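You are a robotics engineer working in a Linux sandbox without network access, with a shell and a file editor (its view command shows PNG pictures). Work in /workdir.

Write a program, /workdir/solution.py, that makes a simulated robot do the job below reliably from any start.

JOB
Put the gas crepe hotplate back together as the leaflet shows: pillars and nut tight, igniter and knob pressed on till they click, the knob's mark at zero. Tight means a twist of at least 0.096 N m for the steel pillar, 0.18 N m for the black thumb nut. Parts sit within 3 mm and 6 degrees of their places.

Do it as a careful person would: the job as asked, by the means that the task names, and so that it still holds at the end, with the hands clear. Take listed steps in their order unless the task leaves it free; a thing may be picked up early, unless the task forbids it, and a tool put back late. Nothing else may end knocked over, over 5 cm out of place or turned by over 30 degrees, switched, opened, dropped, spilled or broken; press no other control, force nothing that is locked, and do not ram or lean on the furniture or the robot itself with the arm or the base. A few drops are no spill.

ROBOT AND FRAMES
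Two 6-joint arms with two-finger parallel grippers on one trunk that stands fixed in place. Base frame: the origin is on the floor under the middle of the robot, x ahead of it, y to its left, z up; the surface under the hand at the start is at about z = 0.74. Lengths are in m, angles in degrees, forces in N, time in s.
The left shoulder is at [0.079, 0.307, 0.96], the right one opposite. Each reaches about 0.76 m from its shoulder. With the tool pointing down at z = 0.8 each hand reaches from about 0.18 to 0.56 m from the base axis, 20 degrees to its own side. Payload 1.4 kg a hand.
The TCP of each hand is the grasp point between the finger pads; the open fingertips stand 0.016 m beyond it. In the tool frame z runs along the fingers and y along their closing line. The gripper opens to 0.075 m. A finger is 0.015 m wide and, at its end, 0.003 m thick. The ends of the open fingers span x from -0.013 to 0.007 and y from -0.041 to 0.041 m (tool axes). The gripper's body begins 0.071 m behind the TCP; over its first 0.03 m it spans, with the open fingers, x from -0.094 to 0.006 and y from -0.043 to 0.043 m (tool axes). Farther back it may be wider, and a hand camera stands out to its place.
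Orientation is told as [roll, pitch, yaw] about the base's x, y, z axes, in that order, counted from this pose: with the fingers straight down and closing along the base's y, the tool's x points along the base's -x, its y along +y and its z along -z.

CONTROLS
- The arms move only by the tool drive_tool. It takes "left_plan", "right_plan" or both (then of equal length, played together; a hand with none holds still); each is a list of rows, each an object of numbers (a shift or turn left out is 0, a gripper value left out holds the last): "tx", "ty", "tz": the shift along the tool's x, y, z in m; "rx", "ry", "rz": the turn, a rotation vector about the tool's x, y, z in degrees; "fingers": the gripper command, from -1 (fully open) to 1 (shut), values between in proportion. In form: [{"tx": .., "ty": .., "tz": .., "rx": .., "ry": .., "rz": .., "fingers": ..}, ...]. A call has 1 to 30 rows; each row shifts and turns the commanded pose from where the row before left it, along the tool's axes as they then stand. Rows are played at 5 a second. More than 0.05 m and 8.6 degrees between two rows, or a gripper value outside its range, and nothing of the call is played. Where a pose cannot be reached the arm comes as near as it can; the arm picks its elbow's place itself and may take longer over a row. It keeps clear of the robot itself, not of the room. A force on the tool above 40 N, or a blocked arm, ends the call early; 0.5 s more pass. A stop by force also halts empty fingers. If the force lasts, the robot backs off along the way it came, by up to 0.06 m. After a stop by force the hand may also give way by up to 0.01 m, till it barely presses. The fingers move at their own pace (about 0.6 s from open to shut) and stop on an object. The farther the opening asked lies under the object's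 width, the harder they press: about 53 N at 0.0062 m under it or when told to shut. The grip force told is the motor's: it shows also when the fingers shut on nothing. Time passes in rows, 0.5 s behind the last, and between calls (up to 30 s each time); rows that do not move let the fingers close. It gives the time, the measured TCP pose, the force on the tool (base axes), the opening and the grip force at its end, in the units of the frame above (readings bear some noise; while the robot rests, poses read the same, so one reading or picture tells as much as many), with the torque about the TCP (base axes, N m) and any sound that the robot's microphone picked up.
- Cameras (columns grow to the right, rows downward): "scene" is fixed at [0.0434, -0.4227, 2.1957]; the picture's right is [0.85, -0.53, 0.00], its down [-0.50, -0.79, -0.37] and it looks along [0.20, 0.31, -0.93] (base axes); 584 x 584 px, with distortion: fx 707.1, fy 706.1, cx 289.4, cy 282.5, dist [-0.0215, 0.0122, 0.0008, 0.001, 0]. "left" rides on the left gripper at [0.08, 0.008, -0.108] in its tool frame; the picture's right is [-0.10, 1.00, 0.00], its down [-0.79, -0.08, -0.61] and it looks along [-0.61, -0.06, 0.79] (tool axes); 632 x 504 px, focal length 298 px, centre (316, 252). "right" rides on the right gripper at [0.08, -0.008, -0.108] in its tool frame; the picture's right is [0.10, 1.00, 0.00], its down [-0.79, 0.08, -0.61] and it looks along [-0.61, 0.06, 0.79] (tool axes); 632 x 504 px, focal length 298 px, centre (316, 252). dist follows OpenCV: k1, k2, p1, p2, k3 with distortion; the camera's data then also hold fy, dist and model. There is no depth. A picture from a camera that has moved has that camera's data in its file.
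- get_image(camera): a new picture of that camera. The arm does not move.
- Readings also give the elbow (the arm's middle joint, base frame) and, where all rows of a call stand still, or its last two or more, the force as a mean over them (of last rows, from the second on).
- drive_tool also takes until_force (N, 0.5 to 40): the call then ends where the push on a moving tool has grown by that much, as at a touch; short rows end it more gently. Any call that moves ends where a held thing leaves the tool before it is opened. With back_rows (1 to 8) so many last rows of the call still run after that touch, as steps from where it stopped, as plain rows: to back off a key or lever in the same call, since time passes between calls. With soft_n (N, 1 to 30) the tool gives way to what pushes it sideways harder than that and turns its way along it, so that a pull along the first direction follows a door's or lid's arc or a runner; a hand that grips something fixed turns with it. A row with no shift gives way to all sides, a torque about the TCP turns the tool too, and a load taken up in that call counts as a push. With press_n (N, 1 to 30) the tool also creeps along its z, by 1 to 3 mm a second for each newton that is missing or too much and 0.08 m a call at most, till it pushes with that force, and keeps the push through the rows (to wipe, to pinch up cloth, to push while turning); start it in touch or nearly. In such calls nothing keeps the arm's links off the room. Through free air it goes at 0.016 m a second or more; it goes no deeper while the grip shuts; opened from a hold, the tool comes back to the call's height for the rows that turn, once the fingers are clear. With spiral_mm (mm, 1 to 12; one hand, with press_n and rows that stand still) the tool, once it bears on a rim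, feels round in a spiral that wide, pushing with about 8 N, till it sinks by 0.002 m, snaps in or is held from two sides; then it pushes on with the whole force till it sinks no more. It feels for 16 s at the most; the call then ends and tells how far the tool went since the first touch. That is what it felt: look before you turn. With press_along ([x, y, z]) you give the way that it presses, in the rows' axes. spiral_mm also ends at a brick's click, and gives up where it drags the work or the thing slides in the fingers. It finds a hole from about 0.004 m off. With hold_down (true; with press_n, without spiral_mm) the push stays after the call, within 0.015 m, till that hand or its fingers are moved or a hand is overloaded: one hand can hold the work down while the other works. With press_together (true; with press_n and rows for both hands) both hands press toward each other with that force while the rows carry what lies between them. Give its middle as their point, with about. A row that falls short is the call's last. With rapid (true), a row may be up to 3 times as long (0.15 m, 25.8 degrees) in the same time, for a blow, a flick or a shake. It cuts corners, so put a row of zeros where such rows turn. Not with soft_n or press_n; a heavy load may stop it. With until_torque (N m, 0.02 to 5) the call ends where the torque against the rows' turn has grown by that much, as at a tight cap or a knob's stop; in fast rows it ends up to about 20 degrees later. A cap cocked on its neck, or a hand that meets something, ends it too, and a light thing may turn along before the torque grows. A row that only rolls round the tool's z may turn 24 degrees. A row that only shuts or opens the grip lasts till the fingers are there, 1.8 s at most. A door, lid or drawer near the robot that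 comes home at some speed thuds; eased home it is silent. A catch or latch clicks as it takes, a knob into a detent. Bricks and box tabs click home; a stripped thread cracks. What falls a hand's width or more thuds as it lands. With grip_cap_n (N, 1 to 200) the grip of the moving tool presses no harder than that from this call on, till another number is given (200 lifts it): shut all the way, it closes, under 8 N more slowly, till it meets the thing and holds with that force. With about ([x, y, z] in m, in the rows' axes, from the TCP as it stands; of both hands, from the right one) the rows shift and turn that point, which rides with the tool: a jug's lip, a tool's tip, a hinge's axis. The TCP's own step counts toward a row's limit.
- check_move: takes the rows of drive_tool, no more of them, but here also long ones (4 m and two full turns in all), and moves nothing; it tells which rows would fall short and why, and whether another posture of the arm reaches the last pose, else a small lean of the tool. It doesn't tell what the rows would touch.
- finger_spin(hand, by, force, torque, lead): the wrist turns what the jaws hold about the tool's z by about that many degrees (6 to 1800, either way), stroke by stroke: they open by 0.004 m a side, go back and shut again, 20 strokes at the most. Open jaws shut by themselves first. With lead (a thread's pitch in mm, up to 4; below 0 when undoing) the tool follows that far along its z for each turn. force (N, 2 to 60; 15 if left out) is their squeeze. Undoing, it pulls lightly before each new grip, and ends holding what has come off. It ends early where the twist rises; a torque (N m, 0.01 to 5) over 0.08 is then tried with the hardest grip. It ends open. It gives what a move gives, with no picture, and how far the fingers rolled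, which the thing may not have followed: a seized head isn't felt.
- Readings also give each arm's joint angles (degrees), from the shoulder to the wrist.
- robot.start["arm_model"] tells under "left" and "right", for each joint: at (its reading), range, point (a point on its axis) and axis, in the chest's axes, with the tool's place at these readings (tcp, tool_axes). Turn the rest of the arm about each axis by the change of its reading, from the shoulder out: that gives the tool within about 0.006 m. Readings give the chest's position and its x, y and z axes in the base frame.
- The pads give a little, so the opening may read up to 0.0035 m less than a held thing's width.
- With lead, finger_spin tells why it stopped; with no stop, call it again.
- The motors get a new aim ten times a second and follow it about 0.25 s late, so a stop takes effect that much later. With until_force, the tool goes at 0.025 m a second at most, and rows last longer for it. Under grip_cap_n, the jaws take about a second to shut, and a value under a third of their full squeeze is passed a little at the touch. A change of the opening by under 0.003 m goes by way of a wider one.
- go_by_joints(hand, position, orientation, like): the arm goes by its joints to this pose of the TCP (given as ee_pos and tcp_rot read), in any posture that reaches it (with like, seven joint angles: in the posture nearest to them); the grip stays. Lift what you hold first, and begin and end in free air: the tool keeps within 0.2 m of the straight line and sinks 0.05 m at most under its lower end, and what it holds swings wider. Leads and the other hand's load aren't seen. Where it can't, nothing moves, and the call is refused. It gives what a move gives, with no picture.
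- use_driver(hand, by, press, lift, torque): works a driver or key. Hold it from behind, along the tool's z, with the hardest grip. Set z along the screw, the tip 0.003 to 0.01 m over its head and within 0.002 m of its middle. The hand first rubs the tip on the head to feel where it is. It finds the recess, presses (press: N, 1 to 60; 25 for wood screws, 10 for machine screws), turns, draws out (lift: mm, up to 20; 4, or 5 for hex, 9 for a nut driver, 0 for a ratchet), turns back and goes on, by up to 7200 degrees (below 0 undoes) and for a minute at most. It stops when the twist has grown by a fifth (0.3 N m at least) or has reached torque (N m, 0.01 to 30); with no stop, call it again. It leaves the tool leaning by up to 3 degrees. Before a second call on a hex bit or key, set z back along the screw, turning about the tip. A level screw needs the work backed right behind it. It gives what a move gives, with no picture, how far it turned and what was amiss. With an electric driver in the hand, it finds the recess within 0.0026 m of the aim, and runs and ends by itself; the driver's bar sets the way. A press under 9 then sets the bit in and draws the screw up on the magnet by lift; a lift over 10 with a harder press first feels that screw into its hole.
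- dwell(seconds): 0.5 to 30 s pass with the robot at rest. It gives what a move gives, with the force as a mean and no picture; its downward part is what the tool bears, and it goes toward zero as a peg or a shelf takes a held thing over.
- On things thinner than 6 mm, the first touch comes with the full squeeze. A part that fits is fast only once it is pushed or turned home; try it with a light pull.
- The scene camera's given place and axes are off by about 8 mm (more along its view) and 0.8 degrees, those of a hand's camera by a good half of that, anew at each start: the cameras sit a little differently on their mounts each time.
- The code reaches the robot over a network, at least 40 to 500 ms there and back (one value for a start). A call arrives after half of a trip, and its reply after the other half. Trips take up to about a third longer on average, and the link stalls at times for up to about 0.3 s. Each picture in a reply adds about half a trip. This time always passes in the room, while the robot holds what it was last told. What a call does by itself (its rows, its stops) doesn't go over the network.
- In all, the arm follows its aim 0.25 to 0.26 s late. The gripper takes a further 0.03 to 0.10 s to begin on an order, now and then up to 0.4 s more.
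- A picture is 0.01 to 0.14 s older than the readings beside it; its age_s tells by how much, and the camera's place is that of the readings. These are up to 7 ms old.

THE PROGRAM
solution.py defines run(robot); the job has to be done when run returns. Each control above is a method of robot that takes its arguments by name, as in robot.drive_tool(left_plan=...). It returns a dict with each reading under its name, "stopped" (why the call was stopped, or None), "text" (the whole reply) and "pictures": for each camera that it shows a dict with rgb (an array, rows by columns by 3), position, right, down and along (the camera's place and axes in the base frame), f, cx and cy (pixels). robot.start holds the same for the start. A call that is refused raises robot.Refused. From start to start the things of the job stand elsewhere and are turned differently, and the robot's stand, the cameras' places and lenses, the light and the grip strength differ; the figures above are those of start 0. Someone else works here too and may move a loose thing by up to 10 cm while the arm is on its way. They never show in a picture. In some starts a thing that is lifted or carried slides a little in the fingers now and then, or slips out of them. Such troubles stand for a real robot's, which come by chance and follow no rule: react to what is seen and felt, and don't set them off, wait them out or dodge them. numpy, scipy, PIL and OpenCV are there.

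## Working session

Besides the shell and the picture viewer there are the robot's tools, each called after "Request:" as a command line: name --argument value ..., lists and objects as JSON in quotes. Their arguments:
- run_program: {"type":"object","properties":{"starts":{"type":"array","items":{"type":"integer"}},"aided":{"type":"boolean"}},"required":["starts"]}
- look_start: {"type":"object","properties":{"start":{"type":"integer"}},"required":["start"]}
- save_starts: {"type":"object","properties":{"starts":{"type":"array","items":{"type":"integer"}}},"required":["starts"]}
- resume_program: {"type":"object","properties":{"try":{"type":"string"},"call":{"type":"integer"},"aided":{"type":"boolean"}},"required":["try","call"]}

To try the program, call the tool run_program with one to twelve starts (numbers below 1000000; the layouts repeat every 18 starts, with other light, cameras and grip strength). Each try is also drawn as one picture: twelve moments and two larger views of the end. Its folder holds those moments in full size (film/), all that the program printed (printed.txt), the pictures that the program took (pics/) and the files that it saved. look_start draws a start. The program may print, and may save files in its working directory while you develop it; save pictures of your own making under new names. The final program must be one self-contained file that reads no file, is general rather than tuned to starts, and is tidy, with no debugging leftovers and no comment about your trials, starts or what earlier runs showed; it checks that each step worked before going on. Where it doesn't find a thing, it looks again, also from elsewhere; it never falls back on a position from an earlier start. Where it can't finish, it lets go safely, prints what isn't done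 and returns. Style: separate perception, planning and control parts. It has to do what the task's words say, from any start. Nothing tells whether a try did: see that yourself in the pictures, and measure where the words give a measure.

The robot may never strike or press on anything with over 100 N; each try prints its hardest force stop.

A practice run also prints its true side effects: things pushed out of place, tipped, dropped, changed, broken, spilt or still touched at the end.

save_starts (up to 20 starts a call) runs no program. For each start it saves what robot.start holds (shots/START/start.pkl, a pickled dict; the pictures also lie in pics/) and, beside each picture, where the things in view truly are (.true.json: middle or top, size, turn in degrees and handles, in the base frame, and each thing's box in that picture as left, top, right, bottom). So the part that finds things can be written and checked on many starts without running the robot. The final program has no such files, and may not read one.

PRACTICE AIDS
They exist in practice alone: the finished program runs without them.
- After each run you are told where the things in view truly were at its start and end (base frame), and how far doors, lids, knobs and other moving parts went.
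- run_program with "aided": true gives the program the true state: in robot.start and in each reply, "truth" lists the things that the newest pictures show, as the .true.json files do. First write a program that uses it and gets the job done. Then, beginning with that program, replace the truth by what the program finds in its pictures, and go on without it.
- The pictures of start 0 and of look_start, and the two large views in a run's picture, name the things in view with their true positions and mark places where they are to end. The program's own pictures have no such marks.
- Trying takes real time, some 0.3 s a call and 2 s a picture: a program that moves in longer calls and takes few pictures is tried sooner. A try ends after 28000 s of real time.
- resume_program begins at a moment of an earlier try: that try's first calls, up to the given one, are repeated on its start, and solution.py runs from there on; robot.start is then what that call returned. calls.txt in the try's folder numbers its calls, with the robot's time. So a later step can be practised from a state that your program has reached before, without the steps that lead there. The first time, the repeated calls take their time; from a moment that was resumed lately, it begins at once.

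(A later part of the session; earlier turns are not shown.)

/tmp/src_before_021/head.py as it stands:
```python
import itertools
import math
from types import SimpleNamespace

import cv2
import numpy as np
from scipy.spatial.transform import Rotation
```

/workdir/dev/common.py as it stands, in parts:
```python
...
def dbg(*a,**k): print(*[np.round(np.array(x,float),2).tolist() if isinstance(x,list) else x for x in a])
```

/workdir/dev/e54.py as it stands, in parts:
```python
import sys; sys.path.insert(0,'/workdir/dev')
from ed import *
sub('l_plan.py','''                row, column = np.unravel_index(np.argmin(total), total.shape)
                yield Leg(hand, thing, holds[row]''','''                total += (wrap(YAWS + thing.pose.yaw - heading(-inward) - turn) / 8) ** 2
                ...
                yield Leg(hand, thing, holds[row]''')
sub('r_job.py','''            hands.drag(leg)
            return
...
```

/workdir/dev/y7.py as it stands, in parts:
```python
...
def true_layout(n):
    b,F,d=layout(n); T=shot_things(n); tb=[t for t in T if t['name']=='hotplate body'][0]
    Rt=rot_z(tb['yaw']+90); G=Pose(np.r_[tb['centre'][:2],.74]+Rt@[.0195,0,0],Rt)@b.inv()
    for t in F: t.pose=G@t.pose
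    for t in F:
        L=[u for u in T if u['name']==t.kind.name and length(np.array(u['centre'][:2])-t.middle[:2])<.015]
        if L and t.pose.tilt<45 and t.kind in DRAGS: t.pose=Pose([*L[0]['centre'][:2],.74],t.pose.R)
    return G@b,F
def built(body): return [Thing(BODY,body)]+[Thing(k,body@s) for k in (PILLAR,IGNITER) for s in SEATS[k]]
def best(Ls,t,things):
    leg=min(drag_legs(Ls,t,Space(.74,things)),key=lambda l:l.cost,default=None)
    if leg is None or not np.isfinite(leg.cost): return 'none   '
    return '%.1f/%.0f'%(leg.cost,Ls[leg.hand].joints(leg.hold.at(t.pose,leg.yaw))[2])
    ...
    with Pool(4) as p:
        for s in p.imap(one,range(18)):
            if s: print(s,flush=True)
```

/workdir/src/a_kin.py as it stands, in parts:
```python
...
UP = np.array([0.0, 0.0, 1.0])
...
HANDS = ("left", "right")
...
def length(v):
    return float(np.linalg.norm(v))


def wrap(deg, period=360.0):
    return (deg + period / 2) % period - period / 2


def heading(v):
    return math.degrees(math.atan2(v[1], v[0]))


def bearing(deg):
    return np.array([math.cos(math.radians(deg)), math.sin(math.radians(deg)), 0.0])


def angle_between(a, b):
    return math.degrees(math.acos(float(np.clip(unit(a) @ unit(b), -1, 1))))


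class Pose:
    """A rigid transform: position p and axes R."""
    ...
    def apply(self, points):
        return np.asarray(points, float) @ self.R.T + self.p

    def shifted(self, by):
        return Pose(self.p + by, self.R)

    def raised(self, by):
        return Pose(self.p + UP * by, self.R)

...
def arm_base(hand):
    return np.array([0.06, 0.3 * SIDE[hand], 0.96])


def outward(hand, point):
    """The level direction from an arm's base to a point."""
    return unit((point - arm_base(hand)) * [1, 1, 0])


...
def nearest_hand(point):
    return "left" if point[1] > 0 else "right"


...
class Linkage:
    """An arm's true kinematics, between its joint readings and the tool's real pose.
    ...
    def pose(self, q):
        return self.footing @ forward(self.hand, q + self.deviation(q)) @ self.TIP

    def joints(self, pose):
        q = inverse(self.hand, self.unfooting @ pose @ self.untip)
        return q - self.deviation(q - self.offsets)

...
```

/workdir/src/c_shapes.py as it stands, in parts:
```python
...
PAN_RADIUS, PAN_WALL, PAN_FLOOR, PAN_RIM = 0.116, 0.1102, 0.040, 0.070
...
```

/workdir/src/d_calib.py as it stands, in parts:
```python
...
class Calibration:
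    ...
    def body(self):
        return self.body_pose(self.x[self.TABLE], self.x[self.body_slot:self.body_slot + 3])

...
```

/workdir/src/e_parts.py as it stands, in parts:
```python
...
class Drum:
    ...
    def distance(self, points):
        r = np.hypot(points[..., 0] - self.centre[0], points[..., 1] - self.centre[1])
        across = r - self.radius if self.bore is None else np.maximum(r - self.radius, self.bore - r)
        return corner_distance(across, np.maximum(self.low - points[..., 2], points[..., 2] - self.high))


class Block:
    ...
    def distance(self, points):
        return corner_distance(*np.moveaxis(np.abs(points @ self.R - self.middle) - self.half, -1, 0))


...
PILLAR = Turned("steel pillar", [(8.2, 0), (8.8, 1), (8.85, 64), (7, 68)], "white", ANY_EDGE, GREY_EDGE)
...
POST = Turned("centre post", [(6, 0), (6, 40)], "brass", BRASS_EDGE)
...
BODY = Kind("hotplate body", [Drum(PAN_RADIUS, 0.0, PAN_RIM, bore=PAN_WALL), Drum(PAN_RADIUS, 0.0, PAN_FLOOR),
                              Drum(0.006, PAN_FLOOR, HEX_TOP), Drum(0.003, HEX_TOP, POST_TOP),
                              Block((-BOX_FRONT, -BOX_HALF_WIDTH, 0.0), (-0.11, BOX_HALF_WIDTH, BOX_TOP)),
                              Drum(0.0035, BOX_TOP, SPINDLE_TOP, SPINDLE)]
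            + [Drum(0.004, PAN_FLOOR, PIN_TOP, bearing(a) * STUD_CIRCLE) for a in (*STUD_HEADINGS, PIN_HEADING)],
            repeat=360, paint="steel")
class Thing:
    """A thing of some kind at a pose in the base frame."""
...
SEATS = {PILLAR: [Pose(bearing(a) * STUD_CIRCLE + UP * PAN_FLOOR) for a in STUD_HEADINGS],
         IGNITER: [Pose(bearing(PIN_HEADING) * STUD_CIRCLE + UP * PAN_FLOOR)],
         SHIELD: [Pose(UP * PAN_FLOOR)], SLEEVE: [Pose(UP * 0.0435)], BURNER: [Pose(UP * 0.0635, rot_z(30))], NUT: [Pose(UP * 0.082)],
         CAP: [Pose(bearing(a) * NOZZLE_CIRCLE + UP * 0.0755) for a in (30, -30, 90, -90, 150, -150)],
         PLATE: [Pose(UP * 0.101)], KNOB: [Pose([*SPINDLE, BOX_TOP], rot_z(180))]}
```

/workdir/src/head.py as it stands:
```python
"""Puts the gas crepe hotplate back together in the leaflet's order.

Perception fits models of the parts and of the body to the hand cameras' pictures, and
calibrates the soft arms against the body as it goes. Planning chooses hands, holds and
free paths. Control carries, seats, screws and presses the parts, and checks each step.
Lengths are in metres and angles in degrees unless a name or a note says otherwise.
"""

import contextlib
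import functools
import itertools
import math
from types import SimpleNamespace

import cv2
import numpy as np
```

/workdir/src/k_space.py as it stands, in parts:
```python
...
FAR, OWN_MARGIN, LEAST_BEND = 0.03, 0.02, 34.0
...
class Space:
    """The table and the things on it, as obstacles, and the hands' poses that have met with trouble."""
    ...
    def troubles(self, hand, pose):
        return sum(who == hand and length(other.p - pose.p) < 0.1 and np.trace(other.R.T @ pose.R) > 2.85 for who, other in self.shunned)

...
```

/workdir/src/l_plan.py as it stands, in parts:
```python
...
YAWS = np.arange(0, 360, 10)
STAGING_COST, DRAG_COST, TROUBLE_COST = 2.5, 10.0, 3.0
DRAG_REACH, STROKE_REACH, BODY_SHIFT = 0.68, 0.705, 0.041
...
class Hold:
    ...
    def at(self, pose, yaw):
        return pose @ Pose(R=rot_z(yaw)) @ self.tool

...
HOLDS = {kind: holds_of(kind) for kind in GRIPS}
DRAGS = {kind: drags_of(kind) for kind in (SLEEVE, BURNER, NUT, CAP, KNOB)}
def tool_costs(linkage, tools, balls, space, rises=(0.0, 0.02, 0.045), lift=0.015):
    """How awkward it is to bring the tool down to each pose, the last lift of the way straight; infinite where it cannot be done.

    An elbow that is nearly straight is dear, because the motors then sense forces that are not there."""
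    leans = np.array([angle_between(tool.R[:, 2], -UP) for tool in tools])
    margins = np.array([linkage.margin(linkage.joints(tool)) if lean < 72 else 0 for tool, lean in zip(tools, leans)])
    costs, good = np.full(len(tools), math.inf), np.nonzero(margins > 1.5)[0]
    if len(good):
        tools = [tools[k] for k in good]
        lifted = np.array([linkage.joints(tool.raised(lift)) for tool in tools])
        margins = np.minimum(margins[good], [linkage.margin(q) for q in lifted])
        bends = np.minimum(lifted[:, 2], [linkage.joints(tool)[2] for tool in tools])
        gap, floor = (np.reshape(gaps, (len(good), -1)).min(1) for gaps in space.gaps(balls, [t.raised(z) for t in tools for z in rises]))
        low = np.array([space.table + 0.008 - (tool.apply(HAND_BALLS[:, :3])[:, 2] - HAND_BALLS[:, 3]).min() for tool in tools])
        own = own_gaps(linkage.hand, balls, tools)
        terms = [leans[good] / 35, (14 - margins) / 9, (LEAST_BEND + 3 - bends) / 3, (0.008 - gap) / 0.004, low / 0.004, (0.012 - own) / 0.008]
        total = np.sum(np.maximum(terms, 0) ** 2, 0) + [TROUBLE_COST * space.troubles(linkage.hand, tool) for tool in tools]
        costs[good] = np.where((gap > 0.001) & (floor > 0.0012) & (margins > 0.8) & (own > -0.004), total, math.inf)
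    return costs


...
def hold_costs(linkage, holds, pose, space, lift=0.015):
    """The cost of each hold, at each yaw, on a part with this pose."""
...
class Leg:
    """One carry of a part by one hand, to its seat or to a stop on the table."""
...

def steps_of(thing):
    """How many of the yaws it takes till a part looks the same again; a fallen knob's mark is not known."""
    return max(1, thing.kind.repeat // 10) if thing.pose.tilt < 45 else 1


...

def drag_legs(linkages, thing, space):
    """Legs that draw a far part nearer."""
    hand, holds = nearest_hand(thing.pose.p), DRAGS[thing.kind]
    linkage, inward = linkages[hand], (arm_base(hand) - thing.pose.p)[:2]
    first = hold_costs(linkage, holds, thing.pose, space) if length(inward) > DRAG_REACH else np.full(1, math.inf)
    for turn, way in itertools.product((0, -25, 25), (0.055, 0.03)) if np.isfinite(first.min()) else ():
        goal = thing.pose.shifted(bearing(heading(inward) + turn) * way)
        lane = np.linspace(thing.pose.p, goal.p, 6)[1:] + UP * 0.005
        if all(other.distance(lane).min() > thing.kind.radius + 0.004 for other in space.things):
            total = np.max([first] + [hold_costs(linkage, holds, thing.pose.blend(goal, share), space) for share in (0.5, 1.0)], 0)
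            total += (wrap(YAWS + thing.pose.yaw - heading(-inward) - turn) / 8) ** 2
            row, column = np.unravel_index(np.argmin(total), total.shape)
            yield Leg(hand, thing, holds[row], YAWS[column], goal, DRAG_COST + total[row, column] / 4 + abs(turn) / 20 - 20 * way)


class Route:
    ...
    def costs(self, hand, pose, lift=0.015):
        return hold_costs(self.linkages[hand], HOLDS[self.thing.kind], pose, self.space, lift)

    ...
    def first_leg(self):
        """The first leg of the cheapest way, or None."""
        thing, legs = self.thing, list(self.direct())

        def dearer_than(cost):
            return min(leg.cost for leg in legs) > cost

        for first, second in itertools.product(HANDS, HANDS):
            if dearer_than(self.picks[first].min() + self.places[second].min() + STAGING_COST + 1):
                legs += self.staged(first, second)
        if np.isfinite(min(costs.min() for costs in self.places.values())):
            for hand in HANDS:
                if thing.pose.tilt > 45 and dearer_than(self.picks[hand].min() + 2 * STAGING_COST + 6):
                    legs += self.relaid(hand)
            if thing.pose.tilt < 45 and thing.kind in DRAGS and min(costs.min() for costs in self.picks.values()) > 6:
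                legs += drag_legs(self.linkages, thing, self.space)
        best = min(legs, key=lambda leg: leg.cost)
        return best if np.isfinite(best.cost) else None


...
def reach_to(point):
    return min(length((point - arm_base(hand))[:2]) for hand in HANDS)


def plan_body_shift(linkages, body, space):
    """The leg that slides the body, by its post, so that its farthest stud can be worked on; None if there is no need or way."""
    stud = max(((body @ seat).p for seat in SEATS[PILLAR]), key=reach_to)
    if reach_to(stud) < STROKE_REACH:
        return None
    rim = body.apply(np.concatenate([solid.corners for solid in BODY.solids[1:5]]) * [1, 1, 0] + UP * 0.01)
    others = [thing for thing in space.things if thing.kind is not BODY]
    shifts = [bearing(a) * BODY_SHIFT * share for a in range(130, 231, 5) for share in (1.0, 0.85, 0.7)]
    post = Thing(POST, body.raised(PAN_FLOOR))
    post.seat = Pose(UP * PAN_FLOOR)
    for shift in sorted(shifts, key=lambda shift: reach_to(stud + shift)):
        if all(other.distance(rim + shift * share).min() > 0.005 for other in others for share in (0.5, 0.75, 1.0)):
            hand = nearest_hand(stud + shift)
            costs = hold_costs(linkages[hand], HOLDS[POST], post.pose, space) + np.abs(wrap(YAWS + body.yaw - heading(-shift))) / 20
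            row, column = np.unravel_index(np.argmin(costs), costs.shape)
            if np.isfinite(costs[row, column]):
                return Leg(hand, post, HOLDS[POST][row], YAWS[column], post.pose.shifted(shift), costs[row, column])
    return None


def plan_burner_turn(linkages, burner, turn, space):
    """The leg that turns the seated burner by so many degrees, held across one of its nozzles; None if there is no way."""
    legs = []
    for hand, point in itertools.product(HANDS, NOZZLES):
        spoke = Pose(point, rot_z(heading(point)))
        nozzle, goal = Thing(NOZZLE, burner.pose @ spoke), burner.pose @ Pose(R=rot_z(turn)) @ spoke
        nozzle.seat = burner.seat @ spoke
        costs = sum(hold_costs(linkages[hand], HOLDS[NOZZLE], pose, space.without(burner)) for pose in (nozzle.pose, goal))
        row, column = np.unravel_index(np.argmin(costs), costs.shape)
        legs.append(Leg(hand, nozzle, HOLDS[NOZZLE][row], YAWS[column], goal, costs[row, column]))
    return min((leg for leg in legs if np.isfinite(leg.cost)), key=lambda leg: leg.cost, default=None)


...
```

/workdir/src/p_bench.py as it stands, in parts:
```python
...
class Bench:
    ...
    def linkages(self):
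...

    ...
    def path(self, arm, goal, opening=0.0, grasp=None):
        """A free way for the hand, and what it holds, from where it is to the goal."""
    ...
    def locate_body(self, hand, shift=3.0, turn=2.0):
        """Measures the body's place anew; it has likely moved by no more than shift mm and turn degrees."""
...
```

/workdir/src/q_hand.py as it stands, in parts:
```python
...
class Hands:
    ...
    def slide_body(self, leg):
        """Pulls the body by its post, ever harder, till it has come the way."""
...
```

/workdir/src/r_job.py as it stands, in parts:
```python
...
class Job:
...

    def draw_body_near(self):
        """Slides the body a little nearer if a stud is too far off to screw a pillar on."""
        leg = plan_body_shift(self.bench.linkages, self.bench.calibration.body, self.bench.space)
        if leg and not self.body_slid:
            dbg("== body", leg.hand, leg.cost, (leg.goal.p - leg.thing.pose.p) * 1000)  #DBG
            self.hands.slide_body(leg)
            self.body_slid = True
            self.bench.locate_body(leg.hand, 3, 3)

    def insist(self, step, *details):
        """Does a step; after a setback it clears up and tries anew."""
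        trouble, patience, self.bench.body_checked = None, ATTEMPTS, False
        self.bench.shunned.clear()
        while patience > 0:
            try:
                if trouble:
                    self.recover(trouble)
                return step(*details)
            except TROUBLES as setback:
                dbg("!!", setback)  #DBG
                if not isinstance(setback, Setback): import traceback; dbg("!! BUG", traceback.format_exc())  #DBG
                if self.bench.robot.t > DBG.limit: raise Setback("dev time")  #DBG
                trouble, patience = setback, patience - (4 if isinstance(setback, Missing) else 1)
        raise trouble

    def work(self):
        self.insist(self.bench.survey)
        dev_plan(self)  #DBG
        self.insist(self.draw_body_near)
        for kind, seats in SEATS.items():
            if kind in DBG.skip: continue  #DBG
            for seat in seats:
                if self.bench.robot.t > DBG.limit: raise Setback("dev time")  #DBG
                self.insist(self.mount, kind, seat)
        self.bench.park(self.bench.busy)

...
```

```bash
cd /workdir; for s in 140 158 176 194 212; do for f in runs/*_start$s/trace.txt; do echo $f; grep -h "== brass" $f | awk '{ if ($0 ~ /\[ ?(6[7-9]|7)/) print }' | cut -c1-170; done; done 2>/dev/null; for s in 139 157 175 193 211; do for f in runs/*_start$s/trace.txt; do echo $f; grep -h "== black\|drag to\|GIVE" $f | cut -c1-170; done; done 2>/dev/null; cat > /tmp/e.py <<'EOF'
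import sys; sys.path.insert(0,'/workdir/dev'); from ed import *
sub('l_plan.py','''def drag_legs(linkages, thing, space):
    """Legs that draw a far part nearer."""
    hand, holds = nearest_hand(thing.pose.p), DRAGS[thing.kind]
    linkage, inward = linkages[hand], (arm_base(hand) - thing.pose.p)[:2]
''','''def drag_legs(linkage, thing, space):
    """Legs by which one hand draws a far part nearer."""
    hand, holds, inward = linkage.hand, DRAGS[thing.kind], (arm_base(linkage.hand) - thing.pose.p)[:2]
''')
sub('l_plan.py','''            if thing.pose.tilt < 45 and thing.kind in DRAGS and min(costs.min() for costs in self.picks.values()) > 6:
                legs += drag_legs(self.linkages, thing, self.space)
''','''                if thing.pose.tilt < 45 and thing.kind in DRAGS and min(costs.min() for costs in self.picks.values()) > 6:
                    legs += drag_legs(self.linkages[hand], thing, self.space)
''')
EOF
python3 /tmp/e.py; cd dev; sed -i 's/leg=min(drag_legs(Ls,t,Space(.74,things)),/leg=min([l for h in HANDS for l in drag_legs(Ls[h],t,Space(.74,things))],/; s/return .%.1f\/%.0f.%(leg.cost,/return "%s%.1f\/%.0f"%(leg.hand[0],leg.cost,/' y7.py; sed -i 's/range(18)/(3,12,14,15)/' y7.py; python3 y7.py
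```

```text
runs/021_start140/trace.txt
457 1347s == brass flame cap right True  cost 9.3 lean 54/54 [690.9  11.3 741.8]  
runs/*_start158/trace.txt
runs/022_start176/trace.txt
485 1690s == brass flame cap right False  cost 14.5 lean 54/54 [691.   11.4 740.8] [320.  -60.  740.8] 
runs/*_start194/trace.txt
runs/026_start212/trace.txt
509 1340s == brass flame cap right False  cost 15.3 lean 54/54 [690.5  13.2 742.1] [320.  -60.  742.1] 
runs/021_start139/trace.txt
676 1649s !! GIVE UP 
679 1658s == black thumb nut right False drag cost 11.4 lean 53/53 [ 775.5 -166.6  739.5] [ 746.5 -159.2  739.5] 
688 1682s drag to [-30.4   4.1  -2.4  -0.3   0.6  -0.4] [-29.1   7.5   0. ] [-0.6, -0.9, 2.2] 
690 1684s == black thumb nut right True  cost 5.6 lean 54/54 [ 744.9 -164.   739.6]  
701 1704s == black thumb nut right False drag cost 10.8 lean 53/53 [ 772.9 -169.2  741.4] [ 719.7 -155.3  741.4] 
711 1729s drag to [-59.4  14.6 -17.3  -0.5   2.4   1.4] [-53.2  13.9   0. ] [-3.3, -0.3, 2.5] 
713 1732s == black thumb nut right True  cost 7.1 lean 50/50 [ 717.2 -153.2  741.6]  
724 1750s == black thumb nut right False drag cost 11.2 lean 53/53 [ 777.7 -169.7  741.4] [ 724.5 -155.7  741.4] 
739 1780s == black thumb nut right False drag cost 10.9 lean 53/53 [ 782.4 -168.3  741.5] [ 752.9 -173.7  741.5] 
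750 1809s drag to [-38.2  -8.2 -17.8  -0.6   2.5  -0.2] [-29.5  -5.4   0. ] [0.0, -0.3, 1.9] 
752 1812s == black thumb nut right False drag cost 10.4 lean 48/48 [ 742.9 -175.3  741.7] [ 688.8 -185.2  741.7] 
754 1818s !! GIVE UP 
runs/*_start157/trace.txt
runs/022_start175/trace.txt
runs/023_start193/trace.txt
431 1187s == black thumb nut right False drag cost 11.4 lean 63/63 [ 774.  -169.4  742.8] [ 744.5 -174.8  742.8] 
441 1218s drag to [-27.1  -7.4  -0.7  -0.3  -0.5  -0.4] [-29.5  -5.4   0. ] [2.7, 0.5, 1.6] 
443 1221s == black thumb nut right False  cost 9.0 lean 54/54 [ 748.7 -173.9  742.5] [ 480.  -460.   743.4] 
454 1250s == black thumb nut right False drag cost 10.8 lean 53/53 [ 760.7 -169.7  742.8] [ 715.9 -201.7  742.8] 
465 1288s drag to [-49.2 -34.2 -14.2  -0.7   1.6  -0.8] [-44.8 -32.    0. ] [1.4, 0.8, 1.1] 
467 1292s == black thumb nut right False  cost 9.9 lean 50/50 [ 709.9 -205.   740.6] [ 480.  -460.   743.7] 
478 1324s == black thumb nut right False drag cost 9.6 lean 48/48 [ 753.5 -170.7  743.7] [ 699.5 -180.8  743.7] 
494 1370s == black thumb nut right False drag cost 11.5 lean 53/53 [ 761.9 -169.8  744. ] [ 717.1 -201.7  744. ] 
507 1414s drag to [-48.2 -35.2 -13.1  -0.5   1.8  -1.3] [-44.8 -31.9   0. ] [8.6, 0.1, -1.2] 
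509 1417s == black thumb nut right False  cost 9.7 lean 44/44 [ 710.8 -205.9  740.3] [ 480.  -460.   743.8] 
511 1430s !! GIVE UP 
1266 3155s !! GIVE UP 
runs/024_start211/trace.txt
390 955s !! GIVE UP 
416 982s !! GIVE UP 
3 copper sleeve [ 0.751 -0.057  0.74 ] reach 0.732 body [0.544 0.025 0.74 ]
     pick inf  drag r12.0/35  free r11.3/37  (6.5s)
     pick inf  drag r10.1/36  free r9.9/36  (6.7s)
     pick inf  drag r10.0/39  free r9.9/39  (6.1s)
12 brass flame cap [0.714 0.065 0.74 ] reach 0.695 body [0.46  0.178 0.74 ]
     pick 5.6  drag l10.2/42  free l9.5/49  (4.7s)
     pick 3.8  drag l9.9/42  free l9.4/42  (8.3s)
     pick 3.8  drag l10.1/35  free l9.5/41  (4.8s)
14 brass flame cap [0.694 0.017 0.74 ] reach 0.694 body [0.49 0.08 0.74]
     pick inf  drag r10.2/47  free l9.5/47  (6.3s)
     pick inf  drag r10.0/52  free l9.4/46  (6.7s)
     pick inf  drag r9.8/43  free l9.5/40  (6.1s)
15 copper sleeve [ 0.79  -0.133  0.74 ] reach 0.749 body [0.555 0.021 0.74 ]
     pick inf  drag r14.9/32  free r14.5/32  (5.4s)
     pick inf  drag r16.4/28  free r16.4/28  (5.3s)
     pick inf  drag r13.4/36  free r13.3/35  (5.9s)
15 black thumb nut [ 0.766 -0.206  0.74 ] reach 0.712 body [0.555 0.021 0.74 ]
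     pick 2.8  drag r9.6/46  free r9.6/46  (2.8s)
     pick 5.5  drag r9.6/44  free r9.6/44  (1.7s)
     pick 6.8  drag r9.7/44  free r9.7/44  (1.7s)
```

```bash
cd /workdir; cat > /tmp/e.py <<'EOF'
import sys; sys.path.insert(0,'/workdir/dev'); from ed import *
cut('l_plan.py','def plan_body_shift(','def plan_burner_turn(','''def hemmed_in(linkages, thing, body):
    """Whether the body, once its pillars stand, keeps the hands from the straight way to a far part."""
    def cost(*obstacles):
        space = Space(body.p[2], obstacles)
        pinches = [hold_costs(linkage, HOLDS[thing.kind], thing.pose, space).min() for linkage in linkages.values()]
        return min(pinches + [leg.cost for linkage in linkages.values() for leg in drag_legs(linkage, thing, space)])

    if thing.kind not in DRAGS or thing.pose.tilt > 45 or reach_to(thing.pose.p) < DRAG_REACH:
        return False
    hemmed = cost(Thing(BODY, body), *(Thing(PILLAR, body @ seat) for seat in SEATS[PILLAR]))
    return hemmed > DRAG_COST + 1.5 and hemmed > cost() + 1.0


def body_shifts(linkages, body, space):
    """The shifts of the body that would help, best first: toward the arms if a stud is too far off, else out of the way to a far part."""
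    studs = body.apply([seat.p for seat in SEATS[PILLAR]])
    rim = body.apply(np.concatenate([solid.corners for solid in BODY.solids[1:5]]) * [1, 1, 0] + UP * 0.01)
    others = [thing for thing in space.things if thing.kind is not BODY]

    def farthest(shift):
        return max(map(reach_to, studs + shift))

    def room(shift):
        return min(other.distance(rim + shift * share).min() for other in others for share in (0.5, 0.75, 1.0))

    shifts = [bearing(a) * BODY_SHIFT * share for a in range(70, 291, 5) for share in (1.0, 0.85, 0.7)]
    if farthest(0.0) > STROKE_REACH:
        return sorted((shift for shift in shifts if farthest(shift) < farthest(0.0) - 0.01 and room(shift) > 0.005), key=farthest)
    for thing in others:
        if hemmed_in(linkages, thing, body):
            aside = np.cross(UP, outward(nearest_hand(thing.pose.p), thing.pose.p))
            aside *= np.sign(aside @ (body.p - thing.pose.p))
            shifts = [shift for shift in shifts if shift @ aside > 0.015 and farthest(shift) < STROKE_REACH - 0.02 and room(shift) > 0.008]
            return sorted(shifts, key=lambda shift: -shift @ aside - min(room(shift), 0.018))
    return []


def plan_body_shift(linkages, body, space):
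    """The leg that slides the body by its post; None if there is no need or way."""
    post = Thing(POST, body.raised(PAN_FLOOR))
    post.seat = Pose(UP * PAN_FLOOR)
    for shift in body_shifts(linkages, body, space)[:1]:
        hand = max(HANDS, key=lambda hand: -outward(hand, body.p) @ shift)
        costs = hold_costs(linkages[hand], HOLDS[POST], post.pose, space) + np.abs(wrap(YAWS + body.yaw - heading(-shift))) / 20
        row, column = np.unravel_index(np.argmin(costs), costs.shape)
        if np.isfinite(costs[row, column]):
            return Leg(hand, post, HOLDS[POST][row], YAWS[column], post.pose.shifted(shift), costs[row, column])
    return None


''')
sub('l_plan.py','''    for shift in body_shifts(linkages, body, space)[:1]:
        hand = max(HANDS, key=lambda hand: -outward(hand, body.p) @ shift)
        costs = hold_costs(linkages[hand], HOLDS[POST], post.pose, space) + np.abs(wrap(YAWS + body.yaw - heading(-shift))) / 20
        row, column = np.unravel_index(np.argmin(costs), costs.shape)
        if np.isfinite(costs[row, column]):
            return Leg(hand, post, HOLDS[POST][row], YAWS[column], post.pose.shifted(shift), costs[row, column])
    return None
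''','''    legs = []
    for shift, hand in itertools.product(body_shifts(linkages, body, space)[:1], HANDS):
        costs = hold_costs(linkages[hand], HOLDS[POST], post.pose, space) + np.abs(wrap(YAWS + body.yaw - heading(-shift))) / 20
        costs += angle_between(outward(hand, body.p), -shift) / 15
        row, column = np.unravel_index(np.argmin(costs), costs.shape)
        legs.append(Leg(hand, post, HOLDS[POST][row], YAWS[column], post.pose.shifted(shift), costs[row, column]))
    return cheapest(legs)
''')
sub('l_plan.py','''    return min((leg for leg in legs if np.isfinite(leg.cost)), key=lambda leg: leg.cost, default=None)
''','''    return cheapest(legs)
''')
sub('l_plan.py','''        best = min(legs, key=lambda leg: leg.cost)
        return best if np.isfinite(best.cost) else None
''','''        return cheapest(legs)
''')
sub('l_plan.py','''def steps_of(thing):''','''def cheapest(legs):
    """The cheapest of these legs that can be done, or None."""
    return min((leg for leg in legs if np.isfinite(leg.cost)), key=lambda leg: leg.cost, default=None)


def steps_of(thing):''')
sub('l_plan.py','''        terms = [leans[good] / 35, (14 - margins) / 9, (LEAST_BEND + 3 - bends) / 3, (0.008 - gap) / 0.004, low / 0.004, (0.012 - own) / 0.008]
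        total = np.sum(np.maximum(terms, 0) ** 2, 0) + [TROUBLE_COST * space.troubles(linkage.hand, tool) for tool in tools]
''','''        troubles = np.array([space.troubles(linkage.hand, tool) for tool in tools])
        straight = LEAST_BEND + 3 + 3 * np.minimum(troubles, 2) - bends
        terms = [leans[good] / 35, (14 - margins) / 9, straight / 3, (0.008 - gap) / 0.004, low / 0.004, (0.012 - own) / 0.008]
        total = np.sum(np.maximum(terms, 0) ** 2, 0) + TROUBLE_COST * troubles
''')
sub('l_plan.py','''    An elbow that is nearly straight is dear, because the motors then sense forces that are not there."""''','''    An elbow that is nearly straight is dear, because the motors then sense forces that are not there; after trouble it is dearer."""''')
cut('r_job.py','    def draw_body_near(self):','    def insist(','''    def shift_body(self):
        """Slides the body a little if a stud is too far off to screw a pillar on, or if it bars the way to a far part."""
        leg = None if self.body_slid else plan_body_shift(self.bench.linkages, self.bench.calibration.body, self.bench.space)
        if leg:
            dbg("== body", leg.hand, leg.cost, (leg.goal.p - leg.thing.pose.p) * 1000)  #DBG
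            self.hands.slide_body(leg)
            self.body_slid = True
            self.bench.locate_body(leg.hand, 3, 3)

''')
sub('r_job.py','self.insist(self.draw_body_near)','self.insist(self.shift_body)')
EOF
python3 /tmp/e.py; cd dev; cat > y9.py <<'EOF'
from y7 import *
def job(n):
    b,F=true_layout(n); rng=np.random.default_rng(n); P=[t.pose for t in F]; out=[]
    for k in range(4 if n in (2,3,13,14,15) else 1):
        err=rng.normal(size=10)*[.3,.2,.3,1.2,1,2.5,4,2,.1,.1]+[0,0,.2,1.2,0,0,0,0,0,0]
        for t,p in zip(F,P): t.pose=p.shifted(rng.normal(size=3)*[.002,.002,.0005])
        Ls={h:Linkage(h,err) for h in HANDS}; t0=time.time(); leg=plan_body_shift(Ls,b,Space(.74,F+[Thing(BODY,b)]))
        s='%d %.1fs '%(n,time.time()-t0)
        if leg:
            sh=leg.goal.p-leg.thing.pose.p; T=leg.hold.at(leg.thing.pose,leg.yaw); rim=b.apply(np.concatenate([x.corners for x in BODY.solids[1:5]])*[1,1,0]+UP*.01)
            s+='%s cost %.1f dir %.0f len %.0f head %.0f lean %.0f q %s gaps %s'%(leg.hand,leg.cost,heading(sh),length(sh)*1e3,heading(T.R[:,2]),angle_between(T.R[:,2],-UP),np.round(Ls[leg.hand].joints(T)),sorted((round(1e3*o.distance(rim+sh).min()),o.kind.name[-5:]) for o in F)[:2])
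            s+=str([best(Ls,t,built(b.shifted(sh))) for t in F if t.kind in DRAGS and reach_to(t.pose.p)>.72])
        out.append(s)
    return '\n'.join(out)
if __name__=='__main__':
    with Pool(2) as p:
        for s in p.imap(job,range(18)): print(s,flush=True)
EOF
time python3 y9.py
```

```text
0 0.0s 
1 2.0s 
2 0.3s left cost 2.7 dir 160 len 41 head -19 lean 50 q [27. 66. 54. 11. 94.  3.] gaps [(13, 'plate'), (18, 'e cap')][]
2 0.3s left cost 2.5 dir 160 len 41 head -19 lean 44 q [27. 70. 43. 25. 94.  6.] gaps [(13, 'plate'), (15, 'e cap')][]
2 0.3s left cost 2.7 dir 160 len 41 head -19 lean 44 q [27. 71. 40. 22. 94.  8.] gaps [(11, 'plate'), (12, 'e cap')][]
2 0.3s left cost 2.4 dir 160 len 41 head -19 lean 44 q [27. 69. 44. 19. 95.  9.] gaps [(8, 'plate'), (11, 'e cap')][]
3 3.0s left cost 4.3 dir 105 len 41 head -70 lean 30 q [ 25.  60.  55.  42.  70. -40.] gaps [(20, 'e cap'), (48, 'plate')]['r11.5/33']
3 2.6s 
3 2.6s 
3 2.6s 
4 1.0s 
5 0.0s 
6 2.0s 
7 0.0s 
8 0.0s 
9 0.0s 
10 0.0s 
11 0.0s 
12 1.2s 
13 1.1s left cost 2.7 dir 125 len 41 head -59 lean 37 q [ 36.  66.  47.  30.  75. -19.] gaps [(16, 'plate'), (20, 'e cap')]['r11.2/36']
13 1.1s left cost 2.9 dir 125 len 41 head -49 lean 37 q [36. 66. 45. 33. 83. -7.] gaps [(14, 'plate'), (17, 'e cap')]['r12.8/35']
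13 1.1s left cost 3.1 dir 120 len 41 head -59 lean 37 q [ 36.  68.  44.  29.  75. -19.] gaps [(13, 'plate'), (17, 'e cap')]['r12.4/37']
13 1.1s left cost 3.0 dir 125 len 41 head -49 lean 37 q [37. 68. 43. 32. 85. -4.] gaps [(14, 'plate'), (18, 'e cap')]['r13.0/34']
14 1.2s 
14 1.2s 
14 1.2s 
14 1.2s 
15 3.3s 
15 3.3s 
15 3.2s 
15 3.2s 
16 1.2s 
17 1.4s 
real	0m27.380s
user	0m47.984s
sys	0m0.114s
```

```bash
cd /workdir; ls; ls dev | head -100; ls dev/src 2>/dev/null; wc -l solution.py; cmp solution.py /tmp/final_027.py && echo same
```

```text
dev
pics
runs
shots
solution.py
src
start0
view
build.py
common.py
d1.py
d2.py
d3.py
d4.py
data.py
e1.py
e2.py
e3.py
e4.py
e40.py
e5.py
e50.py
e51.py
e52.py
e53.py
e54.py
e6.py
ed.py
ex1.py
ex2.py
ex3.py
exA.py
exB.py
exC.py
exD.py
exE.py
exF.py
exG.py
exlib.py
f.sh
fake.py
fake2.py
final.py
fing.py
fing2.py
fit1.py
g1.pkl
g1.py
g2.py
g3.pkl
g3.py
g4.py
g5.py
g6.py
geo0.py
geo1.py
geo2.py
geo3.py
geo4.py
geo5.py
geo6.py
geo7.py
geo8.py
geo9.py
k1.py
k2.py
kin.py
kin0.py
lay.py
layouts.py
lg.py
load.py
mode.py
names.py
names2.py
notes.py
p1.py
p10.py
p11.py
p12.py
p13.py
p14.py
p14o.py
p15.py
p16.py
p17.py
p18.py
p19.py
p2.py
p20.py
p3.py
p4.py
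p5.py
p6.py
p7.py
p8.py
p9.py
pnp0.py
pnp1.py
prep.py
probe.py
pv.py
q1.py
q2.py
q3.py
q4.py
r1.py
r2.py
3123 solution.py
same
```

```bash
cd /workdir; ls -la src; cat dev/build.py; cat dev/final.py; cat dev/mode.py; cat dev/exE.py | head -120
```

```text
total 196
drwxr-xr-x 2 agent agent  4096 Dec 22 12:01 .
drwxr-xr-x 9 agent agent  4096 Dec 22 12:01 ..
-rw-r--r-- 1 agent agent  8173 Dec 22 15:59 a_kin.py
-rw-r--r-- 1 agent agent 11919 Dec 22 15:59 b_vision.py
-rw-r--r-- 1 agent agent  6425 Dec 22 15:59 c_shapes.py
-rw-r--r-- 1 agent agent  9546 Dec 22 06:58 d_calib.py
-rw-r--r-- 1 agent agent 12209 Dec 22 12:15 e_parts.py
-rw-r--r-- 1 agent agent 20985 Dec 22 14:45 f_find.py
-rw-r--r-- 1 agent agent  3840 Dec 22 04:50 g_track.py
-rw-r--r-- 1 agent agent   551 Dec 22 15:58 head.py
-rw-r--r-- 1 agent agent 10066 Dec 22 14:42 k_space.py
-rw-r--r-- 1 agent agent 21163 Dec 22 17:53 l_plan.py
-rw-r--r-- 1 agent agent  8950 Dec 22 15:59 m_motion.py
-rw-r--r-- 1 agent agent 13854 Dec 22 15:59 p_bench.py
-rw-r--r-- 1 agent agent 26249 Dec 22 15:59 q_hand.py
-rw-r--r-- 1 agent agent 10048 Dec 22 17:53 r_job.py
import sys,glob
parts=['/workdir/src/head.py']+sorted(glob.glob('/workdir/src/[a-y]_*.py'))+['/workdir/dev/'+a for a in sys.argv[1:]]
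open('/workdir/solution.py','w').write('\n\n'.join(open(p).read().strip('\n')+'\n' for p in parts))
import glob,re,ast,sys
parts=['/workdir/src/head.py']+sorted(glob.glob('/workdir/src/[a-y]_*.py'))
out=[]
for p in parts:
    t=''.join(l for l in open(p) if '#DBG' not in l)
    out.append(t.strip('\n')+'\n')
s='\n\n'.join(out)
s=re.sub(r'\n{4,}','\n\n\n',s); s=re.sub(r'[ \t]+\n','\n',s)
ast.parse(s)
open(sys.argv[1] if len(sys.argv)>1 else '/workdir/solution.py','w').write(s)
print(len(s.splitlines()),'lines', len(s),'chars; longest',max(map(len,s.splitlines())))
def MODE(job,B): pass
np.set_printoptions(precision=1,suppress=True,linewidth=200)
DBG=SimpleNamespace(robot=None,f=None,k=0,truth=[],skip=[],loose=[],failed=[],limit=2800)
def dbg(*a,view=None,things=()):
    tag=''
    if view is not None:
        DBG.k+=1; tag='#%d'%DBG.k
        im=cv2.resize(view.rgb.astype(np.uint8),None,fx=2,fy=2,interpolation=cv2.INTER_CUBIC)
        for t in things:
            uv=view.project(t.pose.apply(t.kind.outline(t.pose.inv().apply(view.camera.p)).points))
            for u,ok in zip(uv,view.shows(uv)):
                if np.abs(u).max()<3000: cv2.circle(im,tuple(int(x) for x in np.rint(((u+.5)*2-.5)*8)),8,(0,255,0) if ok else (255,0,255),-1,cv2.LINE_AA,3)
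        os.makedirs('dbg',exist_ok=True); cv2.imwrite('dbg/%03d.jpg'%DBG.k,im[...,::-1],[1,88])
        DBG.robot.note(k=DBG.k,tag=a[0],camera=(view.camera.p,view.camera.R),mount=(view.mount.p,view.mount.R),things=[(t.kind.name,t.pose.p,t.pose.R) for t in things])
    print(DBG.robot.n,'%.0fs'%DBG.robot.t,*[np.round(np.array(x,float),2).tolist() if isinstance(x,list) else x for x in a],tag,file=DBG.f,flush=True)
def tru(bench,thing):
    """estimate minus truth (mm), both relative to the body"""
    T=DBG.robot.truth; B=[t for t in T if t['name']=='hotplate body'] or [t for t in DBG.robot.start.get('truth',[]) if t['name']=='hotplate body']
    L=[t for t in T if t['name']==thing.kind.name]
    if not B or not L: return ''
    R=rot_z(B[0]['yaw']+90); b=bench.calibration.body
    shift=b.p-(np.r_[B[0]['centre'][:2],.74]+R@[.0205,0,0])
    t=min(L,key=lambda t:length(np.array(t['centre'])+shift-thing.middle))
    return 'tru %s T%d Y%d z%.0f'%((thing.middle-shift-t['centre'])*1000,t['tilt'],t['yaw'],t['foot_top_z'][0]*1000-740)
def dev_plan(job):
    b=job.bench; B=b.calibration.body
    dbg('survey',len(b.things),'table %.1f'%(b.table*1000),B.p*1000,'%.1f'%B.yaw,' '.join('%s %.2f'%(t.kind.name.split()[-1][:3],t.merit) for t in b.things))
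    pickle.dump((B.p,B.R,[(t.kind.name,t.pose.p,t.pose.R,t.merit) for t in b.things],b.border,b.calibration.x),open('found.pkl','wb'))
    MODE(job,B)
def run(robot):
    import traceback
    robot=DBG.robot=Rec(robot); DBG.f=open('trace.txt','w'); job=Job(robot)
    try: job.work(); print("done",robot.t,DBG.failed)
    except TROUBLES as e: dbg('!! GIVE UP',repr(e)); job.give_up(e)
    except Exception as e: dbg(traceback.format_exc()); print('FAIL',robot.t,repr(e))
```

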